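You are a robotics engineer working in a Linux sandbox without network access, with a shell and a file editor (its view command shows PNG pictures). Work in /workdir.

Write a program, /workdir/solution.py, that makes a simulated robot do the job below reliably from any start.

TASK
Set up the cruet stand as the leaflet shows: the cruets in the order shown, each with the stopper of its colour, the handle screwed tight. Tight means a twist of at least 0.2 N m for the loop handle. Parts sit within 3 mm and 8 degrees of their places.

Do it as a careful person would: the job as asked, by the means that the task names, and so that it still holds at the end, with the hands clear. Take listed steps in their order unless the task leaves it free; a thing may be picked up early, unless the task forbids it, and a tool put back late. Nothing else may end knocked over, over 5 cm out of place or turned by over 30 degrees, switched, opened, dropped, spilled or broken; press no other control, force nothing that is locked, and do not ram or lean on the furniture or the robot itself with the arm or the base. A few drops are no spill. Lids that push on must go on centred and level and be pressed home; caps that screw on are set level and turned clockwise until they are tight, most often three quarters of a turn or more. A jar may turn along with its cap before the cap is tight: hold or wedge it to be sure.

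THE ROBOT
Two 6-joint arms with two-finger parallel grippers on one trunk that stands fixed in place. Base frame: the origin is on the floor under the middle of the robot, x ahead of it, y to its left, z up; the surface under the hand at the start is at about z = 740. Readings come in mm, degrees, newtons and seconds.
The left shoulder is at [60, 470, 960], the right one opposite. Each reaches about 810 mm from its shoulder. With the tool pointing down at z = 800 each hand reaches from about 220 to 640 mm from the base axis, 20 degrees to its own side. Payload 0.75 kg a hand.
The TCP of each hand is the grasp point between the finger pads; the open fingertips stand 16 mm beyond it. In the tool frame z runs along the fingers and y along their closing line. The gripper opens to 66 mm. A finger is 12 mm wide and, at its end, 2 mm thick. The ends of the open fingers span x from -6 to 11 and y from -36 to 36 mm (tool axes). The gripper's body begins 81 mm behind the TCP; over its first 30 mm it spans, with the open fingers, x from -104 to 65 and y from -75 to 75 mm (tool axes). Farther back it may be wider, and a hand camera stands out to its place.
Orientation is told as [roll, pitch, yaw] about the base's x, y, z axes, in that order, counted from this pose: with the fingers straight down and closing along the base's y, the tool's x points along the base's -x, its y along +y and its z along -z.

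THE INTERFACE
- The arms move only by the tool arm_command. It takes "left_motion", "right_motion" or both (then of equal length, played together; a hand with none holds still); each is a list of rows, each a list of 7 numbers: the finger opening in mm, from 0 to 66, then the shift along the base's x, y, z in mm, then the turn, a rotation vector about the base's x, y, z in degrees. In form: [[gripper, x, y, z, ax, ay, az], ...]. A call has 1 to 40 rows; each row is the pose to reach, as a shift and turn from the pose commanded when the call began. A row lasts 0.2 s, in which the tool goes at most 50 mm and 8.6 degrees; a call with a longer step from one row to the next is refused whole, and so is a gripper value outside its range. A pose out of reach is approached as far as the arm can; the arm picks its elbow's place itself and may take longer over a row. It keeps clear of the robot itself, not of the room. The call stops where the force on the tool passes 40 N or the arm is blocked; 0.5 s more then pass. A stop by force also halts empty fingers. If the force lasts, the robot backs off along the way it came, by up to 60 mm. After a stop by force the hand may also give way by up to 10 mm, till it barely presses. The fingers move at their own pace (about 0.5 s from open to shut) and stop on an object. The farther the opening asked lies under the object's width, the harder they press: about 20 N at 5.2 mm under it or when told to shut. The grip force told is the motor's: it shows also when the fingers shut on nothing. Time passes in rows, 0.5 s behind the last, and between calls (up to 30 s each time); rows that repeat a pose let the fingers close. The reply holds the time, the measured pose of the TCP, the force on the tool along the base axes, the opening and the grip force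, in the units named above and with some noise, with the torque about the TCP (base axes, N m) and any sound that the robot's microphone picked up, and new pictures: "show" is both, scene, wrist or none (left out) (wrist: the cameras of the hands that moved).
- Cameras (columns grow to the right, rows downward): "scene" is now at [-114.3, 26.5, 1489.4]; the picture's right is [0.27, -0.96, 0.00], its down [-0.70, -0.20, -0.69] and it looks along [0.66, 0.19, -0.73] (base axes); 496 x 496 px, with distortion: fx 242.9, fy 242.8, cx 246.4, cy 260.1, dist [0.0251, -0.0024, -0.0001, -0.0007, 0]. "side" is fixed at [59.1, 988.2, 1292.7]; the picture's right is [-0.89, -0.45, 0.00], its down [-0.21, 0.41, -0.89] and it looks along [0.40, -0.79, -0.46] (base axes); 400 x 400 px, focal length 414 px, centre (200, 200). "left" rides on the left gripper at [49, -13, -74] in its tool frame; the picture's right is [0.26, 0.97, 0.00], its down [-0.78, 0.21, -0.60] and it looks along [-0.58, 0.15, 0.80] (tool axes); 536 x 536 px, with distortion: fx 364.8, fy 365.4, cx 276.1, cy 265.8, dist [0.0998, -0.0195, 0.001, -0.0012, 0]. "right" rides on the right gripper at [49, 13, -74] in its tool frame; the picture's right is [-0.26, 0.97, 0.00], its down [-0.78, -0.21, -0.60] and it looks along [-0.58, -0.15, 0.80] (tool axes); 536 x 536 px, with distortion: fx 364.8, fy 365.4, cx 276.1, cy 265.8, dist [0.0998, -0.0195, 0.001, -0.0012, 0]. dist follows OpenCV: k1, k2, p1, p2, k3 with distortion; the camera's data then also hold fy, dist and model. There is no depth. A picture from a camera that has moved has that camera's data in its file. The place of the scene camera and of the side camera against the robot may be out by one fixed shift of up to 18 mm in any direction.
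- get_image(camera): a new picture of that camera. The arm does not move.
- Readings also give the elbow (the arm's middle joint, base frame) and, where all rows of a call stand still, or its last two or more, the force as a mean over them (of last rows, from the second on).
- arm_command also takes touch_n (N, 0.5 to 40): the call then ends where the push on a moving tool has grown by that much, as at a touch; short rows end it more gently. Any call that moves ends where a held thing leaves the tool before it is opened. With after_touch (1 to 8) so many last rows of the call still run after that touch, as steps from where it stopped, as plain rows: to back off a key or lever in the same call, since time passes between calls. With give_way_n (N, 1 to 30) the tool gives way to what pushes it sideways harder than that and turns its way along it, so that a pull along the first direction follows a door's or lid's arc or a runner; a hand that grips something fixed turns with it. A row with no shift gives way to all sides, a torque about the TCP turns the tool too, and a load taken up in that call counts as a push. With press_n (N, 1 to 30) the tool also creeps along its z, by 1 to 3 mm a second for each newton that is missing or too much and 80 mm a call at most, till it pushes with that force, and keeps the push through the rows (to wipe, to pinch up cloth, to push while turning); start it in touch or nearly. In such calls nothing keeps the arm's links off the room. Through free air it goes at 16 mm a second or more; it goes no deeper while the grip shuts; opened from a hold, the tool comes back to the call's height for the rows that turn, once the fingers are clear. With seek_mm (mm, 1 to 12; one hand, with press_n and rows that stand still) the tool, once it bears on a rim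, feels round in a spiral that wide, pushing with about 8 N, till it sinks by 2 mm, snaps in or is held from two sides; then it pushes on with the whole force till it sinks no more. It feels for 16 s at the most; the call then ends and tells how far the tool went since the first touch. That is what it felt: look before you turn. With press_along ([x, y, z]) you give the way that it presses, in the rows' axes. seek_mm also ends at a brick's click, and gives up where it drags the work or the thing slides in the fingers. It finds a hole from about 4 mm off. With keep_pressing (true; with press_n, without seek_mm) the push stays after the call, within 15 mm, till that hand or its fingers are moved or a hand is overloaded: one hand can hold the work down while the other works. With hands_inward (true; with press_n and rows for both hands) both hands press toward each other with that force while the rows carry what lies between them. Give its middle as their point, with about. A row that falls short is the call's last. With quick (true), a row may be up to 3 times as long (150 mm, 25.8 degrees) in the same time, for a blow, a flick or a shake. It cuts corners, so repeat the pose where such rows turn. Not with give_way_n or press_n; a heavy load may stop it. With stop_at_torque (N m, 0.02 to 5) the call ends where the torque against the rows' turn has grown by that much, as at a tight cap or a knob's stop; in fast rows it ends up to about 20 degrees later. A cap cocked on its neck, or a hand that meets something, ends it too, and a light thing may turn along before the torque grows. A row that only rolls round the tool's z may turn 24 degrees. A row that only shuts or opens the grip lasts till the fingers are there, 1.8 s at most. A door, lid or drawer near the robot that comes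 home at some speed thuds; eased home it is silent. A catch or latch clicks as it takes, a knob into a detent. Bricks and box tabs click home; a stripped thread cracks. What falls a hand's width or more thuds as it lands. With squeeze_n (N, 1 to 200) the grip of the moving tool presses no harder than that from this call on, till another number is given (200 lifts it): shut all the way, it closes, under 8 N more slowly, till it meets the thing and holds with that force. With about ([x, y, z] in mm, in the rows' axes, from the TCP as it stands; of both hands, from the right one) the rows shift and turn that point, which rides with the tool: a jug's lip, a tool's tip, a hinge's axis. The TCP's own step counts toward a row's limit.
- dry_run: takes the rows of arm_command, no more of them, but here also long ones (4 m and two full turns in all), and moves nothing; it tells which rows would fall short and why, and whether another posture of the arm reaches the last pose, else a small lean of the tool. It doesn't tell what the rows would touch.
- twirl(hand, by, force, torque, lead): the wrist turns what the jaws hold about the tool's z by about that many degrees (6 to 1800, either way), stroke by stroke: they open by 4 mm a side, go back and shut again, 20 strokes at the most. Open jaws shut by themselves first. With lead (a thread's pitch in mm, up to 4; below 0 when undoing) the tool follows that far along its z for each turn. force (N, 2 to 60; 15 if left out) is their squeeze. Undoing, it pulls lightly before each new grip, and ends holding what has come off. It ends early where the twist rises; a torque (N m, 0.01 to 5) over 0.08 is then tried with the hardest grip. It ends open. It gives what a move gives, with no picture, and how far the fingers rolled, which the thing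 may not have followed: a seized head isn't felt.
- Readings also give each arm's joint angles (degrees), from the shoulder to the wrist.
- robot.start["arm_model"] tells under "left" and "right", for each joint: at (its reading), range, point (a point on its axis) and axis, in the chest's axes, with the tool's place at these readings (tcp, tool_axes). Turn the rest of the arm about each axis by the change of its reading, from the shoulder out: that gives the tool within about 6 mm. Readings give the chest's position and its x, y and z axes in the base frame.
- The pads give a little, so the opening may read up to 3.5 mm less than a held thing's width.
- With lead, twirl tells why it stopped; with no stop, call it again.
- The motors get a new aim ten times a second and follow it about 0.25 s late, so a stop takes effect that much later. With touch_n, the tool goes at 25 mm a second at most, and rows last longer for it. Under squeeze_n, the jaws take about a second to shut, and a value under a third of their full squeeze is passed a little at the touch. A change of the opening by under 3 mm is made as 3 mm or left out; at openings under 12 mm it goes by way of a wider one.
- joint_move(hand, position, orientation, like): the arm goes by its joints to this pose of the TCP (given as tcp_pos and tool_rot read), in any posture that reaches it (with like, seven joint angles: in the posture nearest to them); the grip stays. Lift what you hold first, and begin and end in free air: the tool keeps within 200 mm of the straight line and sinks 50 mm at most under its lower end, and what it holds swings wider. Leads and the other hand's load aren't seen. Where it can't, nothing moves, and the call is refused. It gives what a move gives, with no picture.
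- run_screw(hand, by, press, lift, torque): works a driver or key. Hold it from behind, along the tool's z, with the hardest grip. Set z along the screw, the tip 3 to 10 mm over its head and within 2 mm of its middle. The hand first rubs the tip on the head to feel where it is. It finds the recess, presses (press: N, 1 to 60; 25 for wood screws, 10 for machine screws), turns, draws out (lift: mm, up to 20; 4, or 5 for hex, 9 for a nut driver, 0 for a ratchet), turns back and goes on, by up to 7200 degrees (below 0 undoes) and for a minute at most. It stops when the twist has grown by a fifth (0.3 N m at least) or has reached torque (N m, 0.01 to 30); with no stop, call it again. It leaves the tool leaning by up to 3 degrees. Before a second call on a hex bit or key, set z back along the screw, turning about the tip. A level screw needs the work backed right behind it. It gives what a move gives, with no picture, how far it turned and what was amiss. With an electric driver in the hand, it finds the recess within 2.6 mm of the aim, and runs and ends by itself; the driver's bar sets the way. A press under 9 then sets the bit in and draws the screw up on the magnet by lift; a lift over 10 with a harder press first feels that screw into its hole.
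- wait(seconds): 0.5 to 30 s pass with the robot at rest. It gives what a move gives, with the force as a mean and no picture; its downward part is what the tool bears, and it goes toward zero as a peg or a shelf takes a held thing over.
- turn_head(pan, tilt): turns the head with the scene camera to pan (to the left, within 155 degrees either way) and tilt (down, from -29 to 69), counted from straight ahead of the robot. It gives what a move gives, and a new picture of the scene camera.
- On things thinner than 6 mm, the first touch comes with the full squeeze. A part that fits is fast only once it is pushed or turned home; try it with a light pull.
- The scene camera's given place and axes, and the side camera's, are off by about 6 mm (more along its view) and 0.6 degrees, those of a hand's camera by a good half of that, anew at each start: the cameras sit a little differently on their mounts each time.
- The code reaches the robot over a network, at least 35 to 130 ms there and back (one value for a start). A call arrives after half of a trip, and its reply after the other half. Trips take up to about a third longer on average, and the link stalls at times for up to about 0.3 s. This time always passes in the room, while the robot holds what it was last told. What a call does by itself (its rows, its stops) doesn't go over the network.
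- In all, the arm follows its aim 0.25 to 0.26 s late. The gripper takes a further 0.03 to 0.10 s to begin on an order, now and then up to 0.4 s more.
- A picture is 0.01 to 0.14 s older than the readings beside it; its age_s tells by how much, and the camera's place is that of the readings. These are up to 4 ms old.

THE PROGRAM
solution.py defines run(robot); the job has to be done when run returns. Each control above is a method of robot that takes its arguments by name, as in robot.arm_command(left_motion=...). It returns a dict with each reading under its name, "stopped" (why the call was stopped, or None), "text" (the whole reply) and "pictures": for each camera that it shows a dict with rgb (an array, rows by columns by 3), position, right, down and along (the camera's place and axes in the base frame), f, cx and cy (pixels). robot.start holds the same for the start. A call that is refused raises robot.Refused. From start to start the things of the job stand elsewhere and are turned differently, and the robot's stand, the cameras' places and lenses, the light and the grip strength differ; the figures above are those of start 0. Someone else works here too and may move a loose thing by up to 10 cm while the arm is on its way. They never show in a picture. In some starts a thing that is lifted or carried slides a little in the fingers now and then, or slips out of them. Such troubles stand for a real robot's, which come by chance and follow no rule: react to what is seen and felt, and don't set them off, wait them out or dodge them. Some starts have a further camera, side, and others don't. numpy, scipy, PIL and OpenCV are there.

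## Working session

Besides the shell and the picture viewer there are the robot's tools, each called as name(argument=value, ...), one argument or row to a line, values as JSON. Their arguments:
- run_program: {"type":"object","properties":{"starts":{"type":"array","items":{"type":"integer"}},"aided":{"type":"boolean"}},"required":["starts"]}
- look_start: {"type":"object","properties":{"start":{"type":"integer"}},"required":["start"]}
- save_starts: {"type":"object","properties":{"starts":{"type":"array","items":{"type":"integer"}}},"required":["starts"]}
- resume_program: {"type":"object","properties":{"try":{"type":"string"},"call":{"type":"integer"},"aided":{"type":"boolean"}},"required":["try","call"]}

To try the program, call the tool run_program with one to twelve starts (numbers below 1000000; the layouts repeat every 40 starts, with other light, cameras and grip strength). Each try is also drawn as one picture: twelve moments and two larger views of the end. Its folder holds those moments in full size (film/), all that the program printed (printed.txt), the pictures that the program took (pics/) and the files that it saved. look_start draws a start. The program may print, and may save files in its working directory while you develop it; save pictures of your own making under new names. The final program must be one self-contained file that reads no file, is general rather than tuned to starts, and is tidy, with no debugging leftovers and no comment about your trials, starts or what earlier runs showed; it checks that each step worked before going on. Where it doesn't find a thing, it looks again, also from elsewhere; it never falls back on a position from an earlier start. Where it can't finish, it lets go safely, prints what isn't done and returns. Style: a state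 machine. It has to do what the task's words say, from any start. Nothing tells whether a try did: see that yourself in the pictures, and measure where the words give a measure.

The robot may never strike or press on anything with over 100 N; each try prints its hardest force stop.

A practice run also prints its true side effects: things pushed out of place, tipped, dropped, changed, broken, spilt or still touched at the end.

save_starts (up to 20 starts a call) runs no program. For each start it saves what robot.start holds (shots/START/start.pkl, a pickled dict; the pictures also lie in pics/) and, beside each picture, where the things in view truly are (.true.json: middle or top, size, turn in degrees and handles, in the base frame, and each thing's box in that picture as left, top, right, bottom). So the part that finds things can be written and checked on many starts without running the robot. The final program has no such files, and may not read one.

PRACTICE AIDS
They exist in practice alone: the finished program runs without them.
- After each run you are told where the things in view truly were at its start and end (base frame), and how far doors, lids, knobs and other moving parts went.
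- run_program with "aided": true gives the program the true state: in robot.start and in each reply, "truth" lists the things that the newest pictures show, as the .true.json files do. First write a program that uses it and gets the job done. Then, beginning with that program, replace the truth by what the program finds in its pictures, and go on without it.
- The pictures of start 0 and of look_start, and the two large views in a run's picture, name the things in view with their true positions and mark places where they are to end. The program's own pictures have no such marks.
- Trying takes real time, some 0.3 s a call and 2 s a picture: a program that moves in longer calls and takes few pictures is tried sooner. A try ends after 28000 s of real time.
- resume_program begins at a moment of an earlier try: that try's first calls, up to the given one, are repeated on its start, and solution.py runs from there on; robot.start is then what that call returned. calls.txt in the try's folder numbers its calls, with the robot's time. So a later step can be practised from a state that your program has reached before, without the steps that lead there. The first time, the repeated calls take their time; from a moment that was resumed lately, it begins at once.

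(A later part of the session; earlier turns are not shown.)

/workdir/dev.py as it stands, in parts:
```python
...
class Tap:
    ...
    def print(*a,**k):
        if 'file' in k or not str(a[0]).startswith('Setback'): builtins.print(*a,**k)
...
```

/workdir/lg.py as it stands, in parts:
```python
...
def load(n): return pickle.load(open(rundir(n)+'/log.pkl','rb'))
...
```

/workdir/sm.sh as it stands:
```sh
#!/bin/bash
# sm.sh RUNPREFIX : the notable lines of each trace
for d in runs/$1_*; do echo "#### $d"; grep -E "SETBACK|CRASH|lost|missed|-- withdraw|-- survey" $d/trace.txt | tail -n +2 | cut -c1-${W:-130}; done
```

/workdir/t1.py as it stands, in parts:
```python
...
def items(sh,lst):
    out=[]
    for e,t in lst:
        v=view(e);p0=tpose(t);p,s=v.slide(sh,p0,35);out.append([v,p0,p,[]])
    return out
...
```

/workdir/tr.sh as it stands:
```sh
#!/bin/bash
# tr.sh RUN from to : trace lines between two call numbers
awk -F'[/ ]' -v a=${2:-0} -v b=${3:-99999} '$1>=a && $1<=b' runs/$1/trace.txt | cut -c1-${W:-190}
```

```bash
cd /workdir && sed -n 1,330p src/j_job.py
```

```text
# ---------------------------------------------------------------- the job, a state machine

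STEPS = ("frame", "cruet", "stopper", "handle")
ENTRY = {"frame": STUD_TOP - FRAME_SEAT, "cruet": FRAME_SEAT + RING_HEIGHT - DISC_TOP, "stopper": PEG_LENGTH,
         "handle": STUD_TOP - HANDLE_SEAT}  # how far over its seat a part first meets the stand
THREAD = 3.6  # how far over its seat the handle rests on the thread
ENTERED = {"frame": POST_TOP - FRAME_SEAT, "cruet": 20, "stopper": 7, "handle": THREAD + 3}  # from there it finds its way
LOOKOUTS = [(330, 70, -15, -15), (420, 130, -15, 5), (390, 200, -5, -25), (430, 320, 15, -10), (380, 400, -15, -25)]
LEAFLET_LOOKOUTS = [(400, y, 0, 5) for y in (220, 290, 150, 80, 360)]
TIGHT, STROKE_END = 0.35, 100.0
MOST_TRIES, MOST_SETBACKS, MOST_SURVEYS, MOST_MOVES = 3, 25, 12, 90


class Job:
    """Each state is a method that returns the next state."""

    def __init__(self, robot):
        self.arms = [Arm(robot, "left"), Arm(robot, "right")]
        self.stand, self.frame, self.handle, self.block = (Thing(kind) for kind in ("stand", "frame", "handle", "block"))
        self.cruets, self.stoppers = ({colour: Thing(kind, colour) for colour in TINTS} for kind in ("cruet", "stopper"))
        self.scene = Scene(self.arms, [*self.cruets.values(), self.stand, self.frame, self.block, *self.stoppers.values(), self.handle])
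        self.arm, self.move, self.shots = self.arms[0], None, []
        self.first_ring, self.unchecked = 45.0, [self.handle, *self.stoppers.values()]
        self.tight, self.turned, self.frictions = False, 0.0, [0.1]
        self.setbacks = self.surveys = self.moves = 0

    def run(self):
        state = self.survey
        while state:
            try:
                state = self.step(state)
            except Exception as setback:
                print("Setback:", setback)
                self.blame()
                self.setbacks += 1
                state = self.recover if self.setbacks < MOST_SETBACKS + 6 else self.finish

    def step(self, state):
        return state()

    # ------------------------------------------------------------ helpers

    def seat(self, thing, base=None):
        """Where a part belongs, going by the parts under it, or on a stand at base."""
        stand = base or self.stand.pose
        floor = stand.p[2]
        if thing.kind in ("frame", "handle"):
            height = FRAME_SEAT if thing is self.frame else HANDLE_SEAT
            return Pose([*stand([0, 0, POST_TOP + 8])[:2], floor + height], upright(stand).R)
        frame = self.frame.pose if self.frame.seated else stand
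        first = np.argmax([frame.R @ ring @ direction(self.first_ring) for ring in RINGS])
        place = frame(RINGS[(first + self.scene.order.index(thing.colour)) % 4])
        if thing.kind == "cruet":
            return Pose([*place[:2], floor + DISC_TOP])
        cruet = self.cruets[thing.colour]
        mouth = cruet.pose([0, 0, CRUET_HEIGHT]) if cruet.seated else [*place[:2], floor + DISC_TOP + CRUET_HEIGHT]
        return Pose(mouth - PEG_LENGTH * UP)

    def sits(self, thing, pose, above=6, beside=5):
        miss = pose.p - self.seat(thing).p
        return norm(miss[:2]) < beside and miss[2] < above and angle_between(pose.axis, UP) < 8

    def blame(self):
        """The present hold has not worked, so others are liked better from now on."""
        if self.move:
            self.move.thing.failed_holds[self.move.arm, self.move.grasp] += 1
            self.move.false_stops += [self.move.stop.p] if self.move.stop else []

    def look(self):
        shot = self.arm.take_picture()
        self.check_hold()
        self.scene.observe(shot)
        return shot

    def look_at_seat(self):
        before = self.stand.pose.p
        shot = self.look()
        if not self.stand.pose or norm(self.stand.pose.p - before) > 20:
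            raise Setback("the stand is not where it was")
        return shot

    def use(self, arm):
        """Parks the other arm, out to its own side."""
        for other in self.arms:
            park = Pose([370, -440 * other.chain.sign, 1020], tool_axes(0))
            if other is not arm and norm(other.pose.p - park.p) > 70:
                other.opening = 66.0
                self.travel(other, park)
        self.arm = arm or self.arm

    def travel(self, arm, tool):
        """Swings to a tool pose, rising and drawing back on the way as far as needed."""
        start, goal = arm.angles, arm.chain.inverse(tool)
        if goal is None:
            raise Setback("a pose is out of reach")
        if self.scene.clutter is None:
            return arm.run(arm.arc(goal))
        terrain, points = Terrain(self.scene), hand_points(66)
        if arm.held:
            points = np.r_[points, arm.held.grip(np.concatenate(arm.held.shape.pieces))[::3]]
        best, least = None, np.inf
        for rise, back in itertools.product((0, 25, 50, 80, 120), (0, 30, 70)):
            path = arm.arc(goal, np.array([-back, 0, rise]))
            if path and (rise + back) / 60 < least:
                cost = (rise + back) / 60 + max(terrain.crowding(arm.chain.forward(q)(points), 1e3) for q in path[1:-1])
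                best, least = (path, cost) if cost < least else (best, least)
        if least > 1e3:
            raise Setback("there is no free way for the %s arm" % arm.side)
        arm.run(best)

    def rise(self, height):
        """Straight up to this height of the hand, or as near as the arm reaches."""
        for z in np.arange(height, self.arm.pose.p[2] + 5, -10):
            tool = Pose([*self.arm.pose.p[:2], z], self.arm.pose.R)
            if self.arm.chain.inverse(tool.raised(8)) is not None:
                return self.arm.go(tool, 15)

    def press_down(self, path, arrived):
        """Down along a path until the tool has arrived or bears on something; friction may feign a touch."""
        for touch in (9, 12):
            before = self.arm.pose.p[2]
            stopped = self.arm.follow(path(), touch_n=touch)
            self.check_hold()
            if not stopped or arrived() or before - self.arm.pose.p[2] < 1:
                break

    def check_hold(self):
        if self.arm.held and self.arm.width < self.move.grasp.width / 3:
            raise Setback("the %s slipped out of the fingers" % self.arm.held.name)

    def let_go(self, pose, opening):
        arm, thing = self.arm, self.arm.held
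        arm.set_opening(opening)
        arm.held = None
        self.scene.rest(thing, pose, 2, 5)
        self.scene.loosen([thing], 0, 0, 1.5 * thing.seated)

    def release(self, poses, opening):
        """Lets the held thing go, and sees from above at which of these poses it has come to rest."""
        thing = self.arm.held
        self.arm.relax()
        self.let_go(poses[0], opening)
        height = self.arm.pose.p[2]
        self.rise(height + 45)
        self.arm.set_opening(66.0)
        shot = self.arm.take_picture()
        thing.pose = self.scene.likeliest(shot, thing, poses)
        self.scene.observe(shot)
        self.rise(height + LIFT)

    def waiting(self):
        return [thing for kind in STEPS for thing in self.scene.parts if thing.kind == kind and not thing.seated]

    def look_out(self, arm, lookouts):
        """Pictures from high over the table, from somewhat other places in each survey."""
        shift, turn = [((20, -10, -30), -20), ((0, 0, 0), 0), ((-20, 40, -20), 25)][self.surveys % 3]
        self.use(arm)
        arm.opening, mirror = 66.0, -arm.chain.sign
        for x, y, yaw, tilt in lookouts:
            self.travel(arm, Pose(np.add([x, y, 1000], shift) * [1, mirror, 1], tool_axes((yaw + turn) * mirror, tilt)))
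            yield arm.take_picture()

    def viewpoints(self, over, count):
        """Tool poses over the stand, the easiest first, each turned well away from those before it."""
        terrain = Terrain(self.scene, [self.stand])
        costs = {spin: terrain.tool_cost(self.arm, spun(self.stand.pose, spin) @ over, 66) for spin in ANY_SPIN}
        while count and self.stand.pose and min(costs.values()) < np.inf:
            count, spin = count - 1, min(costs, key=costs.get)
            costs = {other: cost + 3 * (abs(wrap(other - spin)) < 50) for other, cost in costs.items()}
            yield spun(self.stand.pose, spin) @ over

    # ------------------------------------------------------------ states

    def survey(self):
        """Looks over the table with both hands, from other places each time, for all that is missing."""
        scene, shots = self.scene, []
        if self.surveys == MOST_SURVEYS:
            return self.finish
        self.surveys += 1
        for arm in self.arms:
            shots += self.look_out(arm, LOOKOUTS)
            if arm not in scene.table_colour:
                scene.table_colour[arm] = np.median([table_colour(shot, scene.blockers(shot)) for shot in shots[-5:]], axis=0)
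        for shot in shots:
            scene.observe(shot)
        for thing in scene.things:
            if thing is self.block and not (scene.order or scene.read_leaflet(shots)):
                if not any(scene.read_leaflet([shot]) for shot in self.look_out(self.arms[0], LEAFLET_LOOKOUTS)):
                    return self.survey
            if not thing.pose:
                scene.find(thing, shots)
        self.shots += shots
        if not all(thing.pose for thing in scene.parts):
            return self.survey
        scene.map_table(self.shots)
        self.shots, scene.lost = [], False
        return self.choose

    def choose(self):
        """Picks the next thing to do: the first of the leaflet's steps that isn't done."""
        scene, self.move = self.scene, None
        self.moves += 1
        if self.moves > MOST_MOVES or self.setbacks > MOST_SETBACKS:
            return self.finish
        if scene.lost or not all(thing.pose for thing in scene.parts):
            return self.survey
        if self.tight and not self.waiting():
            return self.inspect
        if self.frame.seated:
            self.first_ring = heading(self.seat(self.cruets[scene.order[0]]).p - self.frame.pose.p)
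        worker = min(self.arms, key=lambda arm: norm(arm.chain.shoulder - self.frame.middle))
        for scene.margin in (4.0, 0.0):
            if not self.frame.seated and screwing_cost(worker, self.stand.pose.p, Terrain(scene, scene.parts)) > 2.5:
                self.move = self.make_way(worker)
            elif not self.frame.seated and self.stand.shape is SHAPES["stand"]:
                self.use(worker)
                return self.study_post
            else:
                self.move = (self.frame.seated and self.clear_ahead()) or self.next_move()
            if self.move:
                return self.approach
        print("No way to go on was found; looking again.")
        return self.survey

    def next_move(self):
        """A move for one of the parts that are due, the nearest to the stand first."""
        waiting = self.waiting()
        if not waiting:
            return plan_turn(self.handle, Terrain(self.scene, [self.handle]), self.arms)
        due = sorted((thing for thing in waiting if thing.kind == waiting[0].kind), key=lambda thing: norm(thing.middle - self.stand.middle))
        moves = (plan_move(thing, self.seat(thing), Terrain(self.scene, [thing]), self.arms) for thing in due)
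        return next(filter(None, moves), None) or self.free_up(due[0])

    def put_aside(self, thing, bodies, base=None):
        """The move of a thing to a stop that is clear of these (shape, pose) pairs."""
        now, later = Terrain(self.scene, [thing]), Terrain(self.scene, [thing], bodies)
        return plan_move(thing, self.seat(thing, base), now, self.arms, later)

    def free_up(self, thing):
        """The move of a loose neighbour that keeps the hands from a thing."""
        for other in sorted(self.waiting(), key=lambda other: norm(other.middle - thing.middle))[1:4]:
            if plan_move(thing, self.seat(thing), Terrain(self.scene, [thing, other]), self.arms):
                move = self.put_aside(other, [(self.stand.shape, Pose([*thing.middle[:2], TABLE]))])
                if move:
                    return move
        return None

    def make_way(self, worker):
        """The slide of the stand into good reach, or first the move of a thing that lies in its way."""
        for _, way, blocking in slide_ways(self.stand, self.scene, worker)[:10]:
            move = plan_slide(self.stand, way, Terrain(self.scene, [self.stand] + blocking), self.arms)
            if move and blocking:
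                move = self.put_aside(blocking[0], [(self.stand.shape, Pose(point)) for point in way], move.destination)
            if move:
                return move
        return None

    def clear_ahead(self):
        """The move of a thing that would be hard to get at once the cruets and stoppers are on the stand."""
        scene, waiting = self.scene, self.waiting()
        for thing in [thing for thing in self.unchecked if thing in waiting and thing.kind != waiting[0].kind]:
            others = [other for other in waiting if other.colour and other is not thing]
            placed = [(other.shape, self.seat(other)) for other in others]
            later = plan_move(thing, self.seat(thing), Terrain(scene, [thing] + others, placed), self.arms)
            now = None if later and later.cost < 14 else self.put_aside(thing, placed)
            if later or now:
                self.unchecked.remove(thing)
            move = now if not later or (now and now.cost < later.cost - 2) else None
            if move or (not later and (move := self.free_up(thing))):
                return move
        return None

    def study_post(self):
        """Looks at the square post from several sides until two views agree on how it is turned."""
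        stand, arm, yaws, place = self.stand, self.arm, [], self.stand.middle
        arm.opening = 66.0
        for tool in self.viewpoints(GRASPS["stand"][0].pose.raised(50), 4):
            self.travel(arm, tool.raised(60))
            self.look()
            if not stand.pose or norm(stand.middle - place) > 20:
                return self.choose
            arm.go(tool)
            shot = self.look()
            self.rise(tool.p[2] + 60)
            if not stand.pose:
                return self.choose
            yaw = self.scene.post_yaw(shot, stand)
            agreeing = [other for other, _ in yaws if abs(wrap(other - yaw, 90)) < 7]
            yaws.append((yaw, shot))
            self.scene.note("post", yaw)
            if agreeing:
                self.scene.give_post(stand, yaw + wrap(agreeing[0] - yaw, 90) / 2)
                for _, shot in yaws:
                    self.scene.enter(shot)
                    self.scene.follow(shot, stand)
                return self.choose
        raise Setback("the post could not be made out")

    def approach(self):
        """Brings the open fingers round the thing, looking on the way down whether it is still there."""
        move, thing, arm = self.move, self.move.thing, self.move.arm
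        self.use(arm)
        planned, arm.opening = move.tool(), 66.0

        def still_there(for_sure=False):
            shot = self.look()
            if thing.pose and thing not in self.scene.assembly():
                self.scene.check_stance(shot, thing)
                if for_sure and not shot.verdicts.get(thing):
                    self.scene.seek(shot, thing)
            if for_sure and not shot.verdicts.get(thing):
                return False
            return thing.pose and norm(move.tool().p - planned.p) < 20 and norm(rotvec(move.tool().R @ planned.R.T)) < 20

        self.travel(arm, planned.raised(LIFT))
        if not still_there():
            return self.choose
        arm.go(move.tool().raised(40))
        if not still_there(for_sure=True) or Terrain(self.scene, [thing]).strikes(move.tool()(hand_points(move.grasp.opening))):
            return self.withdraw
        planned, arm.opening = move.tool(), move.grasp.opening
        arm.go(planned.raised(28), 6)
        arm.settle(planned.raised(26), within=1.2, height_within=6)
        stopped = arm.follow(arm.line(planned, 4), touch_n=16)
        if stopped and arm.pose.p[2] > planned.p[2] + 5:
            raise Setback("the fingers met something over the %s" % thing.name)
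        arm.settle(planned, within=2, height_within=3)
        if not still_there() or norm(move.tool().p - planned.p) > 7:
```

```bash
cd /workdir && sed -n 331,600p src/j_job.py; cat dev.py
```

```text
            return self.withdraw
        arm.settle(move.tool(), within=1.2, height_within=1.8)
        return self.grip if norm(move.tool().p - arm.pose.p) < 3.5 else self.withdraw

    def withdraw(self):
        self.blame()
        self.rise(TABLE + 190)
        return self.choose

    def grip(self):
        arm, thing, grasp = self.arm, self.move.thing, self.move.grasp
        held = spun(thing.pose, self.move.spin)
        self.scene.note("grip", thing, arm.pose.inverse()(self.move.tool().p), rotvec(arm.pose.R @ self.move.tool().R.T))
        arm.set_opening(0)
        if not grasp.fits(arm.width):
            width = arm.width
            arm.set_opening(grasp.opening)
            raise Setback("the fingers closed to %.1f mm on the %s" % (width, thing.name))
        grip = arm.pose.inverse() @ held
        pads = grip([0, 0, grasp.height])
        thing.grip = grip.turned(swing(grip.axis, grip.axis * [1, not grasp.aligns, 1]), pads).shifted([0, -pads[1], 0])
        arm.held, thing.pose, self.move.origin = thing, None, arm.pose
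        if thing is self.stand or thing.seated:
            return self.slide if thing is self.stand else self.screw
        height = arm.pose.p[2]
        self.rise(height + 40)
        self.look()
        self.rise(height + LIFT)
        return self.carry

    def slide(self):
        """Slides the stand over the table. It trails behind the command, so the hand goes on until it is there."""
        arm, stand, goal = self.arm, self.stand, self.move.destination.p
        aim = arm.pose.raised(3)
        for _ in range(4):
            miss = (goal - (arm.pose @ stand.grip).p) * [1, 1, 0]
            if norm(miss) < 6:
                break
            start, aim = aim, aim.shifted(miss)
            count = int(norm(miss) / 5) + 2
            arm.run([arm.solve(start.toward(aim, k / count)) for k in range(1, count + 1)])
        arm.relax()
        self.look()
        pose = arm.pose @ stand.grip
        stand.shape = SHAPES["stand"]
        self.release([Pose([*pose.p[:2], TABLE])], self.move.grasp.opening)
        return self.choose

    def carry(self):
        """Takes the held thing over its seat or its stop, or to another stop if the hand can't get there."""
        arm, thing, move = self.arm, self.arm.held, self.move
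        self.check_hold()
        terrain = Terrain(self.scene)
        ready = self.stand.pose and (self.frame.seated or self.stand.shape is not SHAPES["stand"])
        if ready and not (move.destination or move.stop) and move.tries < MOST_TRIES and self.setbacks <= MOST_SETBACKS:
            cost, move.spin = terrain.best_spin(arm, thing.grip.inverse(), move.grasp.opening, self.seat(thing), self.seat_spins(thing))
            if cost < np.inf:
                self.travel(arm, self.tool_over(LIFT))
                return self.insert
        self.scene.lost |= move.tries >= MOST_TRIES and not move.destination
        move.stop = plan_stop(move, terrain)
        self.travel(arm, move.stop.raised(LIFT))
        return self.set_down

    def seat_spins(self, thing):
        """The handle goes on with the wrist wound back for a stroke."""
        if thing is not self.handle:
            return seat_spins(thing.kind)
        ahead = heading(self.stand.pose.p - self.arm.chain.shoulder) - heading(self.stand.pose.R[:, 0])
        return [ahead - turn for turn in (0, 20)]

    def tool_over(self, height):
        """The tool pose that has the held thing so high over its seat."""
        thing = self.arm.held
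        return spun(self.seat(thing), self.move.spin).raised(height) @ thing.grip.inverse()

    def height_left(self):
        thing = self.arm.held
        return (self.arm.pose @ thing.grip).p[2] - self.seat(thing).p[2]

    def set_down(self):
        """Lowers the held thing at its stop until it, or a fingertip, is on the table."""
        arm, thing, move = self.arm, self.arm.held, self.move
        move.tries += 1
        axis = thing.grip.axis
        arm.go(move.stop.raised(40))
        self.look()
        if move.tries < 2 * MOST_TRIES and angle_between(axis, thing.grip.axis) > 4 and not move.grasp.skew:
            self.rise(move.stop.p[2] + LIFT)
            return self.carry
        points = np.r_[thing.grip(np.concatenate(thing.shape.pieces)), hand_points(arm.width)]

        def clearance(tool):
            return tool(points)[:, 2].min() - TABLE

        tool = move.stop.raised(-clearance(move.stop))
        arm.go(tool.raised(10), 8)
        arm.settle(tool.raised(8), within=3, height_within=4, leeway=4)
        self.press_down(lambda: arm.line(tool.raised(-4), 2.5), lambda: clearance(arm.pose) < 1.5)
        if len(move.false_stops) < 2 and clearance(arm.pose) > 6:
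            raise Setback("the %s met something over the table" % thing.name)
        terrain = Terrain(self.scene)
        opening = next((wide for wide in (66, 54) if not terrain.strikes(arm.pose(hand_points(wide + 8)))), 0)
        self.release([at_rest(thing.kind, arm.pose @ thing.grip)], max(opening, move.grasp.opening))
        return self.choose

    def insert(self):
        """Lines the held part up with its seat by sight and lowers it until it is home."""
        arm, thing = self.arm, self.arm.held
        entry, depth = ENTRY[thing.kind], THREAD * (thing is self.handle)
        self.move.tries += 1
        confirmed = bool(thing.colour)  # a held cruet or stopper may hide the whole stand
        for height in (entry + 35, entry + 10):
            arm.go(self.tool_over(height), 15)
            shot = self.look_at_seat()
            confirmed |= shot.shows_stand
        if not (confirmed and shot.verdicts[thing]):
            self.move.tries = MOST_TRIES
            raise Setback("the %s and its seat can't be made out" % thing.name)
        arm.settle(self.tool_over(entry + 8), thing.grip.p, within=1.2, height_within=4, leeway=4)
        arm.settle(self.tool_over(entry + 3), thing.grip.p, height_within=2, leeway=2.5)
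        self.scene.note("entry", thing, (arm.pose @ thing.grip).p - self.seat(thing).p)
        self.press_down(lambda: arm.sinking(thing.grip.p, self.height_left() - entry + 8), lambda: self.height_left() < entry - 3)
        self.scene.note("entered", thing, (arm.pose @ thing.grip).p - self.seat(thing).p)
        if self.height_left() < entry - 2:
            self.press_down(lambda: arm.line(self.tool_over(depth - 6), 2.5), lambda: self.height_left() < depth + 2.5)
        self.scene.note("down", thing, (arm.pose @ thing.grip).p - self.seat(thing).p)
        self.scene.loosen(self.scene.assembly(), 1, 1)
        self.look_at_seat()
        pose = arm.pose @ thing.grip
        self.scene.note("in", thing, pose.p - self.seat(thing).p, angle_between(pose.axis, UP))
        if self.height_left() < -4.5:
            self.move.tries = MOST_TRIES
            raise Setback("the %s met no seat" % thing.name)
        if not self.sits(thing, pose, ENTERED[thing.kind], 9):
            raise Setback("the %s did not go home" % thing.name)
        thing.seated = True
        if thing is self.handle:
            self.turned = 0.0
            return self.screw
        home = upright(Pose(self.seat(thing).p, pose.R))
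        self.release([home, pose] if self.height_left() > 6 else [home], self.move.grasp.opening)
        thing.seated = not self.stand.pose or self.sits(thing, thing.pose)
        return self.choose

    def turn_handle(self, angle, step, **options):
        before = self.arm.wound
        stopped = self.arm.follow(self.arm.roll(angle, step), **options)
        self.turned += self.arm.wound - before
        self.check_hold()
        return stopped

    def twist(self):
        """The torque against the clockwise turn, less what the wrist's friction makes of it."""
        return -self.arm.moment @ self.arm.pose.axis - np.median(self.frictions)

    def screw(self):
        """One clockwise stroke of the wrist with the handle, to its end or until the twist grows."""
        arm = self.arm
        pressing = {"press_n": 6} if self.turned > 360 * (THREAD + 1.5) else {}
        stopped = self.turn_handle(max(STROKE_END - arm.wound, 5), 5, stop_at_torque=TIGHT - 0.1, **pressing)
        self.scene.note("stroke", self.turned, bool(stopped), self.twist(), arm.width, arm.pose.p)
        if stopped or self.twist() > TIGHT / 2:
            return self.tighten
        self.frictions.append(-arm.moment @ arm.pose.axis)
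        return self.regrip if self.turned < 360 * 3 * THREAD else self.finish

    def regrip(self):
        """Lets the handle go, winds the wrist back by a half turn and takes the loop again."""
        arm, handle, move = self.arm, self.handle, self.move
        pose = Pose(self.seat(handle).raised(max(THREAD - self.turned / 360, 0)).p, (arm.pose @ handle.grip).R)
        self.let_go(upright(pose), 62)
        arm.run(arm.roll(-180, 8))
        self.scene.loosen(self.scene.assembly(), 1.5, 2)
        self.look()
        move.spin = min((0, 180), key=lambda spin: norm(rotvec((spun(handle.pose, spin) @ move.grasp.pose).R @ arm.pose.R.T)))
        arm.settle(move.tool(), within=1.0, height_within=2.5)
        return self.grip

    def tighten(self):
        """Turns on by small steps until the wrist feels a twist well over what the task asks."""
        arm, handle = self.arm, self.handle
        while self.twist() < TIGHT:
            if arm.wound > STROKE_END + 35:
                return self.regrip
            before = self.turned
            if self.turn_handle(4, 2) or self.turned < before + 0.5:
                raise Setback("the wrist does not turn")
            self.scene.note("tighten", self.turned, self.twist(), arm.width)
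        arm.relax()
        self.scene.loosen(self.scene.assembly(), 2, 4)
        self.look()
        pose = arm.pose @ handle.grip
        self.scene.note("tight", pose.p - self.seat(handle).p, angle_between(pose.axis, UP))
        if self.turned < 360 * (THREAD - 2) and not self.sits(handle, pose, 2):
            self.turn_handle(-min(self.turned + 30, arm.wound + 150), 5)
            raise Setback("the handle jams on the thread")
        self.tight = True
        self.release([upright(Pose(self.seat(handle).p, pose.R))], self.move.grasp.opening)
        return self.choose

    def inspect(self):
        """Looks the finished stand over from two sides."""
        verdicts = []
        for tool in self.viewpoints(Pose([0, 0, 205], tool_axes(0)), 2):
            self.travel(self.arm, tool)
            verdicts.append(self.look().verdicts)
        for thing in (*self.cruets.values(), *self.stoppers.values()):
            seen = [verdict.get(thing) for verdict in verdicts]
            self.scene.note("inspect", thing, tuple(seen), thing.pose.p - self.seat(thing).p, angle_between(thing.pose.axis, UP))
            thing.seated = self.sits(thing, thing.pose)
            if seen == [False, False]:
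                thing.pose, thing.seated = None, False
        return self.choose if self.waiting() else self.finish

    def recover(self):
        """After a setback: up and away, and on with the held thing or with a fresh look."""
        arm, thing = self.arm, self.arm.held
        arm.relax()
        arm.set_opening(arm.opening)
        if thing and (thing is self.stand or thing.seated):
            self.let_go(upright(arm.pose @ thing.grip), self.move.grasp.opening)
        elif thing and arm.width < self.move.grasp.width / 3:
            arm.held = None
        self.rise(max(TABLE + 190, min(arm.pose.p[2] + 70, 990)))
        self.scene.loosen(self.scene.assembly(), 2, 2)
        if not arm.held:
            arm.set_opening(66.0)
        if self.scene.clutter is None:
            return self.survey
        self.look()
        return self.carry if arm.held else self.choose

    def finish(self):
        """Lets go of whatever is still held where it finds a rest, takes the hands away and tells how things stand."""
        undone = ["the %s is not in its place" % thing.name for thing in self.waiting()]
        undone += ["the handle is not tight"] * (not self.tight)
        print("Not done: " + "; ".join(undone) if undone else "The cruet stand is set up.")
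        with contextlib.suppress(Setback):
            if self.arm.held:
                self.arm.follow(self.arm.line(Pose([*self.arm.pose.p[:2], TABLE + 20], self.arm.pose.R), 4), touch_n=10)
                self.arm.set_opening(62)
                self.arm.held = None
            self.rise(TABLE + 210)
            self.use(None)


def run(robot):
    Job(robot).run()


import pickle, time, traceback
np.set_printoptions(suppress=True,precision=1,linewidth=200)
TN={'stand':'cruet stand','frame':'ring frame','handle':'loop handle','block':'drilled stopper block'}
def fmt(x):
    if isinstance(x,Thing): return x.name
    if isinstance(x,(float,np.floating)): return '%.2f'%x
    if isinstance(x,tuple): return '('+' '.join(map(fmt,x))+')'
    return str(x)[:70]
class Tap:
    def __init__(s,robot): s.robot=robot; s.start=robot.start; s.Refused=robot.Refused; s.n=0; s.pics=0; s.clock=0; s.calls=[]; s.truth={t['name']:t for t in robot.start.get('truth',[])}
    def __getattr__(s,n):
        def f(**k):
            r=getattr(s.robot,n)(**k); s.n+=1; s.pics+=len(r.get('pictures') or {}); s.clock=r['clock']
            s.truth.update({t['name']:t for t in r.get('truth',[])})
            s.calls.append((n,k,{a:b for a,b in r.items() if a not in('pictures',)}))
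            return r
        return f
def run(robot):
    for side in('left','right'):
        if side not in robot.start.get('pictures',{}): robot.start['pictures']=dict(robot.start.get('pictures',{}),**robot.get_image(camera=side)['pictures'])
    tap=Tap(robot); out=open('trace.txt','w'); views=[]; t0=time.time()
    def say(*a): print('%d/%d'%(tap.n,tap.pics),*map(fmt,a),file=out,flush=True)
    def tr(t):
        x=tap.truth.get(TN.get(t.kind,t.name)); return x and 'T%s y%s t%s z%s'%([int(v) for v in x['centre'][:2]],int(x['yaw']),x['tilt'],int(x['foot_top_z'][0]))
    class J(Job):
        def step(s,state):
            m=s.move; s.name=state.__name__
            if s.name=='approach': say('== MOVE',m.thing,m.arm.side,m.grasp.pitch,m.spin,'cost',m.cost,'from',m.thing.middle,'lying' if is_lying(m.thing.pose) else '','to',m.destination and m.destination.p,m.destination and is_lying(m.destination),tr(m.thing))
            elif s.name!='choose': say('--',s.name,tr(m.thing) if m else '')
            try: return state()
            except Setback as e: say('!! SETBACK',e); raise
            except Exception: say('!! CRASH'); print(traceback.format_exc(),file=out); s.crashes=getattr(s,'crashes',0)+1; s.setbacks+=10*(s.crashes>2); print('CRASH',traceback.format_exc()[-150:]); raise
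            finally:
                if s.name in('insert','set_down','slide','tighten'): say('   after',tr(m.thing),m.thing.pose and m.thing.middle,m.thing.seated,'stand',tr(s.stand),s.stand.pose and (s.stand.pose.p,heading(s.stand.pose.R[:,0])))
    global print
    import builtins
    def print(*a,**k):
        if 'file' in k or not str(a[0]).startswith('Setback'): builtins.print(*a,**k)
    job=J(tap); job.scene.note=lambda *a:say('  ',*a); say('mounts',*[(a.mount.p,a.mount_match) for a in job.arms])
    take=Arm.take_picture
    def take_picture(arm):
        shot=take(arm); shot.index=tap.n; shot.cam={k:v for k,v in arm.reply['pictures'][arm.side].items() if k!='rgb'}; return shot
    Arm.take_picture=take_picture
    obs=job.scene.observe
    def observe(shot):
        obs(shot); P=lambda p:(p.p,p.R); h=shot.arm.held
        views.append(dict(n=shot.index,tag=job.name,side=shot.arm.side,pic=shot.cam,q=shot.reading,mount=P(shot.arm.mount),table=job.scene.table_colour[shot.arm],cam=P(shot.pose),tool=P(shot.tool),w=shot.width,held=h and h.name,truth=dict(tap.truth),
            poses={t.name:P(t.pose or shot.tool@t.grip) for t in job.scene.things if t.pose or t is h}))
    job.scene.observe=observe
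    try: job.run()
    except Exception: traceback.print_exc(); say(traceback.format_exc()[-300:])
    finally:
        sc=job.scene; pickle.dump(dict(views=views,calls=tap.calls,maps=(sc.clutter,sc.on_table,sc.leaflets,sc.wall)),open('log.pkl','wb'))
        print('calls',tap.n,'pics',tap.pics,'clock',round(tap.clock),'real',round(time.time()-t0),'moves',job.moves,'surveys',job.surveys)
```

```bash
cd /workdir && ./sm.sh 034 | cut -c1-170; cat cl.py; python3 cl.py 034_start20 535 546; W=170 ./tr.sh 034_start20 520 560
```

```text
#### runs/034_start16
42/13 -- withdraw T[499, 70] y30 t0 z740
90/29    missed all 0.12 272
90/29    lost stand
90/29 !! SETBACK the stand is not where it was
106/32 -- survey 
#### runs/034_start18
278/69    missed yellow stopper (0.04 1.00 False [-1.5 -5.1  0.3 -0.   0.2 -0.5])
278/69 -- withdraw T[498, -203] y-146 t90 z738
417/100    missed pink stopper (0.09 0.78 False [ 0.3  0.3 -0.2 -0.   0.   0. ])
473/112 !! SETBACK the handle did not go home
#### runs/034_start19
286/78    missed green stopper (-0.00 1.00 False [ 0.1  0.9 -0.7 -0.2  0.   0.1])
286/78    lost green stopper
286/78 -- withdraw T[399, -53] y-15 t90 z738
287/78 -- survey 
484/121 !! SETBACK the yellow stopper did not go home
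#### runs/034_start20
125/36 !! SETBACK the right arm was stopped: stopped in row 5 (right hand): the held thi
130/37 -- survey 
#### runs/034_start21
353/83    missed yellow stopper (0.01 0.99 False [-1.8  0.7  0.4 -0.   0.4  0.1])
353/83 -- withdraw T[614, -115] y129 t76 z731
372/88    missed all 0.20 103
372/88    lost stand
381/89 -- survey 
#### runs/034_start22
#### runs/034_start23
252/66 -- withdraw T[547, 159] y-20 t0 z740
335/84    missed green stopper (0.00 1.00 False [-0.8 -1.2 -0.2 -0.2  0.1 -0. ])
335/84 -- withdraw T[534, -225] y81 t90 z737
#### runs/034_start24
450/101 !! SETBACK the left arm was stopped: stopped in row 4 (left hand): the held thing
455/102 -- survey 
#### runs/034_start25
471/116 !! SETBACK the handle did not go home
#### runs/034_start26
465/103 -- survey 
486/113 -- survey 
507/123 -- survey 
528/133 -- survey 
548/143 -- survey 
569/153 -- survey 
590/163 -- survey 
610/173 -- survey 
631/183 -- survey 
652/193 -- survey 
672/203 -- survey 
693/213 -- survey 
#### runs/034_start27
96/29 !! SETBACK the left arm was stopped: stopped in row 4 (left hand): the held thing
101/30 -- survey 
248/67 -- withdraw T[557, -141] y68 t0 z740
385/94 !! SETBACK the blue cruet did not go home
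641/150 !! SETBACK the handle did not go home
669/154 !! SETBACK the handle did not go home
#### runs/034_start28
239/63 -- withdraw T[376, 22] y-172 t0 z740
411/100 !! SETBACK the yellow stopper did not go home
import pickle,sys,numpy as np
L=pickle.load(open('runs/%s/log.pkl'%sys.argv[1],'rb'))
a,b=int(sys.argv[2]),int(sys.argv[3])
for i,(n,k,r) in enumerate(L['calls'],1):
    if a<=i<=b:
        side='right' if 'right_motion' in k or k.get('hand')=='right' else 'left'
        rows=k.get(side+'_motion')
        print(i,n[:5],side[0],rows and (len(rows),np.round(rows[-1],1).tolist()),{x:y for x,y in k.items() if x not in('left_motion','right_motion','position','orientation','like','hand')},'t',r['clock'],r[side+'_tcp_pos'],'F',r[side+'_force'],'M',r[side+'_moment'],'w',r[side+'_gripper_width'],r[side+'_finger_force'],'q6',r[side+'_joint angles'][-1],(r['stopped'] or '')[:40], r.get('sound') or r.get('sounds') or '')
535 arm_c l (24, [0.0, 137.2, 349.4, -35.2, 2.0, 4.7, 108.8]) {} t 912.0 [461.2, 279.4, 860.2] F [1.6, -2.6, 2.6] M [0.05, 0.19, 0.07] w 11.3 28.1 q6 123.2  
536 arm_c l (4, [0.0, -0.3, 0.3, -64.0, 0.4, -0.3, -0.2]) {} t 913.4 [461.8, 280.6, 795.9] F [2.0, -1.6, 2.2] M [0.13, 0.17, 0.06] w 11.3 28.4 q6 126.7  
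537 arm_c l (1, [0.0, 0.0, 0.0, 0.0, 0.0, 0.0, 0.0]) {'show': 'wrist'} t 914.2 [461.6, 280.9, 795.0] F [0.5, -0.4, 2.9] M [0.08, 0.21, 0.05] w 11.3 27.9 q6 126.7  
538 arm_c l (5, [0.0, -0.6, -0.6, -29.6, 0.3, -0.2, 0.0]) {} t 918.4 [460.9, 282.8, 765.2] F [-2.0, 2.0, 2.3] M [-0.05, 0.06, 0.03] w 11.3 28.0 q6 129.1  
539 arm_c l (6, [0.0, 1.2, -1.6, -12.6, -0.3, -0.1, -0.0]) {'touch_n': 9} t 920.3 [460.3, 283.1, 755.9] F [-1.2, 1.3, 0.8] M [-0.15, -0.13, -0.09] w 11.3 28.4 q6 129.4 stopped in row 6 (left hand): the force  
540 joint l None {} t 921.1 [460.3, 283.1, 755.7] F [-0.3, 1.1, 7.4] M [-0.17, 0.01, 0.03] w 11.3 28.0 q6 129.4  
541 joint l None {} t 922.0 [460.3, 283.1, 755.7] F [-0.8, -0.3, 7.3] M [-0.12, -0.04, 0.02] w 11.3 27.9 q6 129.4  
542 arm_c l (3, [66.0, 5.2, -3.5, 10.1, -0.8, -1.3, 0.0]) {} t 923.0 [452.6, 283.7, 757.0] F [-2.8, 3.4, 1.1] M [-0.04, -0.05, -0.07] w 53.0 0.1 q6 129.4 stopped in row 2 (left hand): the force  
543 joint l None {} t 923.8 [452.5, 283.6, 756.7] F [-0.9, 0.4, 5.3] M [-0.06, -0.04, 0.01] w 53.0 0.3 q6 129.4  
544 arm_c l (5, [66.0, 5.4, -4.7, 62.7, -1.5, -1.8, 0.0]) {} t 925.4 [450.7, 283.0, 798.5] F [-1.0, 0.6, -5.1] M [-0.13, -0.19, -0.06] w 65.9 0.2 q6 127.0  
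545 arm_c l (3, [66.0, 0.0, 0.0, 0.0, 0.0, 0.0, 0.0]) {} t 926.6 [450.9, 282.7, 799.0] F [-1.4, -0.2, -3.5] M [-0.1, -0.15, -0.06] w 65.9 0.0 q6 126.9  
546 arm_c l (1, [66.0, 0.0, 0.0, 0.0, 0.0, 0.0, 0.0]) {'show': 'wrist'} t 927.4 [451.1, 282.6, 799.3] F [-0.8, 0.0, -2.9] M [-0.11, -0.14, -0.04] w 65.9 0.1 q6 126.9  
530/125 -- grip T[324, -80] y59 t96 z730
530/125    grip handle [-0.6  1.8 -0.8] [-0.4  0.  -0.3]
533/126    held handle 0.50 0.56 [ 2.9 -1.5  0.6 -5.   2.3  0.5]
534/126 -- carry T[334, -65] y62 t97 z831
535/126 -- set_down T[466, 288] y170 t96 z833
537/127    held handle 0.45 0.56 [-0.  -0.1 -0.1 -0.1 -0.2  0.3]
547/128    after T[466, 291] y169 t96 z729 [467.  298.2 747.1] False stand T[425, 84] y-162 t0 z740 ([428.3  89.8 740.1] 17.84)
547/128 == MOVE handle left 52 0 cost 9.47 from [467.  298.2 747.1] lying to [420. 244. 740.] False T[466, 291] y169 t96 z729
560/131 -- grip T[466, 291] y169 t96 z729
560/131    grip handle [ 0.5 -0.1 -0.6] [-0.2 -0.2 -0.1]
```

```bash
cd /workdir && python3 cl.py 034_start23 420 430; W=170 ./tr.sh 034_start23 405 435; python3 - <<'E'
import pickle
for run,c in(('034_start20',542),('034_start23',427)):
    L=pickle.load(open('runs/%s/log.pkl'%run,'rb'))
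    r=L['calls'][c-1][2]; print(r['stopped']); print({k:v for k,v in r.items() if 'rot' in k}, {k:v for k,v in L['calls'][c-2][2].items() if 'rot' in k})
E
```

```text
420 arm_c l (6, [0.0, 78.0, 93.9, 0.5, -1.3, -0.1, 25.8]) {} t 707.9 [392.5, 324.1, 864.1] F [1.5, -0.8, -3.2] M [0.01, 0.15, -0.09] w 11.4 32.9 q6 59.5  
421 arm_c l (4, [0.0, -7.1, -1.3, -79.1, 0.1, 2.3, -1.0]) {} t 709.3 [392.7, 323.1, 797.0] F [1.7, 1.0, 2.1] M [0.04, 0.16, -0.1] w 11.4 33.0 q6 53.8  
422 arm_c l (1, [0.0, 0.0, 0.0, 0.0, 0.0, 0.0, 0.0]) {'show': 'wrist'} t 710.1 [392.6, 322.9, 796.7] F [2.2, 0.6, 0.7] M [0.05, 0.13, -0.08] w 11.4 32.9 q6 53.7  
423 arm_c l (5, [0.0, -0.2, -1.3, -30.1, -0.3, 0.1, -0.1]) {} t 714.1 [390.6, 322.0, 766.3] F [-0.9, 0.7, 2.7] M [0.02, 0.16, -0.09] w 11.4 33.2 q6 51.2  
424 arm_c l (6, [0.0, 1.6, -0.7, -13.0, -0.2, -0.4, -0.1]) {'touch_n': 9} t 715.8 [389.7, 321.4, 758.4] F [0.9, 0.7, 3.1] M [0.14, -0.14, 0.0] w 11.4 32.9 q6 50.2 stopped in row 5 (left hand): the force  
425 joint l None {} t 716.7 [389.7, 321.4, 758.6] F [0.3, 0.8, 6.0] M [-0.03, 0.0, -0.04] w 11.4 33.5 q6 50.2  
426 joint l None {} t 717.5 [389.7, 321.4, 758.6] F [0.4, 1.1, 6.9] M [0.05, -0.05, -0.04] w 11.4 33.4 q6 50.2  
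427 arm_c l (3, [66.0, 5.7, -1.1, 7.1, -0.2, -1.3, 0.0]) {} t 718.4 [379.5, 329.0, 759.1] F [-0.8, 0.6, -0.9] M [-0.04, 0.1, 0.03] w 43.2 0.0 q6 48.9 stopped in row 2 (left hand): the force  
428 joint l None {} t 719.2 [379.5, 329.1, 759.2] F [0.5, 0.7, 5.9] M [-0.06, 0.03, 0.01] w 42.1 0.0 q6 49.0  
429 arm_c l (5, [66.0, 6.0, 0.4, 57.2, 0.2, -1.9, -0.1]) {} t 720.8 [377.4, 331.8, 801.9] F [-1.0, 0.0, -4.9] M [-0.02, -0.18, 0.07] w 66.0 0.1 q6 53.1  
430 arm_c l (3, [66.0, 0.0, 0.0, 0.0, 0.0, 0.0, 0.0]) {} t 722.0 [377.7, 331.7, 802.3] F [0.8, 1.0, -5.0] M [0.0, -0.19, 0.07] w 66.0 0.0 q6 53.1  
415/101 -- grip T[310, 224] y-52 t96 z730
415/101    grip handle [ 1.2 -0.2  0.1] [ 0.3 -0.3 -0.2]
418/102    held handle 0.41 0.69 [-3.2 -3.3  3.5 -4.2 -1.7  0.2]
419/102 -- carry T[304, 220] y-54 t95 z832
420/102 -- set_down T[387, 312] y-29 t95 z836
422/103    held handle 0.37 0.69 [-0.1  0.1 -0.4 -1.1 -3.5 -0.7]
432/104    after T[384, 312] y-29 t96 z729 [394.6 313.3 747.7] False stand T[356, 75] y-88 t0 z740 ([368.2  76.8 740.2] 87.86)
432/104 == MOVE handle left 72 0 cost 9.48 from [394.6 313.3 747.7] lying to [396. 312. 740.] False T[384, 312] y-29 t96 z729
stopped in row 2 (left hand): the force on the tool passed its limit at 40 N (the readings are from after the stop); the commanded pose is now the measured one
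{'left_tool_rot': [1.9, -23.1, 81.7], 'right_tool_rot': [3.0, 3.5, -1.7]} {'left_tool_rot': [0.3, -22.5, 82.0], 'right_tool_rot': [3.0, 3.5, -1.7]}
stopped in row 2 (left hand): the force on the tool passed its limit at 42 N (the readings are from after the stop); the commanded pose is now the measured one
{'left_tool_rot': [5.3, 26.4, 60.2], 'right_tool_rot': [-4.5, 2.9, 3.0]} {'left_tool_rot': [4.3, 26.0, 61.1], 'right_tool_rot': [-4.5, 2.9, 3.1]}
```

```bash
cd /workdir && W=150 ./tr.sh 034_start18 455 500; echo; W=150 ./tr.sh 034_start25 455 500; echo; W=150 ./tr.sh 034_start27 625 700
```

```text
455/109 -- carry T[419, 326] y-48 t4 z834
456/109 -- insert T[432, 59] y21 t1 z907
458/110    held handle 0.44 0.77 [-1.3 -0.9  1.1 -0.4 -0.6 -1.7]
460/111    held handle 0.45 0.78 [-0.3  0.   0.7 -0.1 -0.2  0.5]
469/111    entry handle [-0.4  0.4 17.8]
472/111    entered handle [ 0.2  0.1 11.7]
472/111    down handle [ 0.2  0.1 11.7]
473/112    held handle 0.44 0.76 [-0.8  1.   0.4  1.5  1.  -0. ]
473/112    in handle [-1.6  2.3 12.2] 2.20
473/112 !! SETBACK the handle did not go home
473/112    after T[433, 59] y22 t2 z817 None False stand T[435, 59] y76 t0 z740 ([430.9  61.8 740.3] 76.53)
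473/112 -- recover T[433, 59] y22 t2 z817
477/113    held handle 0.36 0.78 [ 0.4 -0.1 -0.4 -0.7 -0.2  0.6]
477/113 -- carry T[433, 59] y22 t2 z881
478/113 -- insert T[435, 61] y22 t1 z907
480/114    held handle 0.41 0.79 [ 0.1 -0.  -0.3 -0.1  0.1 -0.7]
482/115    held handle 0.41 0.74 [ 0.2 -0.1 -0.1  0.2  0.2  1.5]
490/115    entry handle [-0.1 -0.2 15.4]
492/115    entered handle [-1.5  1.9  2.9]
494/115    down handle [-0.6  3.7  1.6]
495/116    held handle 0.39 0.81 [ 0.7 -1.2 -0.3 -2.5 -0.5 -1.7]
495/116    in handle [0.5 0.3 1.4] 1.08
495/116    after T[435, 59] y22 t0 z807 None True stand T[435, 59] y76 t0 z740 ([430.9  61.5 740.3] 76.35)
495/116 -- screw T[435, 59] y22 t0 z807
496/116    stroke 171.60 False -0.04 4.20 [429.1  60.3 895.7]
496/116 -- regrip T[434, 59] y-150 t0 z807
500/117 -- grip T[434, 59] y-150 t0 z807
500/117    grip handle [0.7 0.3 1.5] [ 0.  -0.1  0. ]

456/114    held handle 0.43 0.74 [-0.1  0.   0.1  0.3  0.1 -0.4]
458/115    held handle 0.41 0.73 [ 0.1  0.3 -0.5 -0.3 -0.1 -1.2]
467/115    entry handle [-1.2  1.3 19.5]
470/115    entered handle [-2.6  2.9 11.7]
470/115    down handle [-2.6  2.9 11.7]
471/116    held handle 0.42 0.73 [ 0.2  0.  -1.2  0.8  0.3 -0.9]
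471/116    in handle [-2.4  3.3 10.6] 1.80
471/116 !! SETBACK the handle did not go home
471/116    after T[417, 101] y24 t1 z817 None False stand T[419, 99] y-81 t0 z740 ([414.3 101.  740.3] 8.97)
471/116 -- recover T[417, 101] y24 t1 z817
475/117    held handle 0.42 0.74 [-0.5  0.1  1.6  0.3 -0.1  2.2]
475/117 -- carry T[415, 102] y24 t3 z881
476/117 -- insert T[418, 98] y24 t0 z909
478/118    held handle 0.35 0.76 [-0.5 -0.2  0.4  0.2 -0.5  0.8]
480/119    held handle 0.43 0.75 [ 0.4  0.1 -0.1 -0.2  0.5 -0.6]
488/119    entry handle [-0.4  0.  18.7]
489/119    entered handle [-0.3  0.8  4.5]
491/119    down handle [-1.7  1.1  2.9]
492/120    held handle 0.43 0.73 [ 0.6 -0.7 -0.1 -0.9 -1.   0. ]
492/120    in handle [-0.3  0.3  2.7] 0.40
492/120    after T[419, 99] y23 t0 z807 None True stand T[419, 99] y-81 t0 z740 ([414.3 100.9 740.3] 9.02)
492/120 -- screw T[419, 99] y23 t0 z807
493/120    stroke 168.36 False -0.09 3.50 [413.7 100.7 891.8]
493/120 -- regrip T[418, 99] y-145 t0 z807
496/121 -- grip T[418, 99] y-145 t0 z807
496/121    grip handle [ 0.8 -0.1  0.1] [ 0.   0.5 -0.5]
497/121 -- screw T[418, 99] y-145 t0 z807
498/121    stroke 348.14 False 0.01 3.50 [413.9 100.9 891.9]
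498/121 -- regrip T[418, 99] y35 t0 z807

625/146 -- grip T[423, 386] y-39 t0 z740
625/146    grip handle [ 0.  -0.7 -0.3] [0.2 0.2 0.3]
628/147    held handle 0.43 0.71 [ 0.6 -0.8 -1.3  0.2  0.4 -0.1]
629/147 -- carry T[418, 387] y-40 t1 z841
630/147 -- insert T[472, 126] y31 t1 z902
632/148    held handle 0.42 0.71 [-0.3 -0.   0.6  0.1  0.3 -0.1]
634/149    held handle 0.46 0.72 [ 0.2  0.1 -0.9  0.  -0.   0.1]
636/149    entry handle [ 0.1  0.  15.8]
640/149    entered handle [-2.3  1.2 12. ]
640/149    down handle [-2.3  1.2 12. ]
641/150    held handle 0.42 0.71 [-0.4  0.3  0.2  0.3  0.3  0.2]
641/150    in handle [-3.   2.1 12.7] 1.54
641/150 !! SETBACK the handle did not go home
641/150    after T[472, 127] y30 t2 z817 None False stand T[474, 126] y91 t0 z740 ([470.4 129.  740.2] 0.51)
641/150 -- recover T[472, 127] y30 t2 z817
645/151    held handle 0.40 0.71 [-0.  -0.3  0.9 -0.2 -0.  -0.2]
645/151 -- carry T[472, 127] y30 t2 z884
646/151 -- insert T[473, 127] y31 t1 z901
648/152    held handle 0.43 0.71 [-0.  -0.  -0.1  0.   0.1  0.2]
650/153    held handle 0.45 0.72 [-0.  -0.   0.4  0.1 -0.   0.1]
664/153    entry handle [-2.3  1.8 19.4]
668/153    entered handle [-2.   2.1 13.6]
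668/153    down handle [-2.   2.1 13.6]
669/154    held handle 0.42 0.73 [-0.1  0.2 -0.6  0.2  0.2 -0.1]
669/154    in handle [-2.2  2.6 13.3] 1.63
669/154 !! SETBACK the handle did not go home
669/154    after T[473, 128] y30 t1 z817 None False stand T[474, 126] y91 t0 z740 ([470.3 129.8 740.2] 0.55)
669/154 -- recover T[473, 128] y30 t1 z817
673/155    held handle 0.41 0.73 [ 0.  -0.2  0.4 -0.  -0.  -0.2]
673/155 -- carry T[472, 128] y30 t2 z885
674/155 -- insert T[472, 126] y31 t0 z904
676/156    held handle 0.41 0.73 [-0.2  0.  -0.6  0.  -0.2 -2. ]
678/157    held handle 0.45 0.71 [ 0.4  0.2 -0.5 -0.1  0.3  1.9]
690/157    entry handle [ 0.3 -0.5 17.6]
692/157    entered handle [-2.1  1.5  5.4]
694/157    down handle [-0.6  1.3  2.5]
695/158    held handle 0.43 0.71 [ 0.2 -0.5  0.1 -1.1 -0.3  0.9]
695/158    in handle [0.2 0.  2.9] 0.72
695/158    after T[474, 126] y30 t0 z807 None True stand T[474, 126] y91 t0 z740 ([470.  130.2 740.2] 0.41)
695/158 -- screw T[474, 126] y30 t0 z807
696/158    stroke 170.67 False -0.07 3.50 [471.2 130.3 891.1]
696/158 -- regrip T[474, 126] y-140 t0 z807
699/159 -- grip T[474, 126] y-140 t0 z807
699/159    grip handle [-0.2 -0.7  0.9] [ 0.8 -0.  -0.8]
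700/159 -- screw T[474, 126] y-141 t0 z807
```

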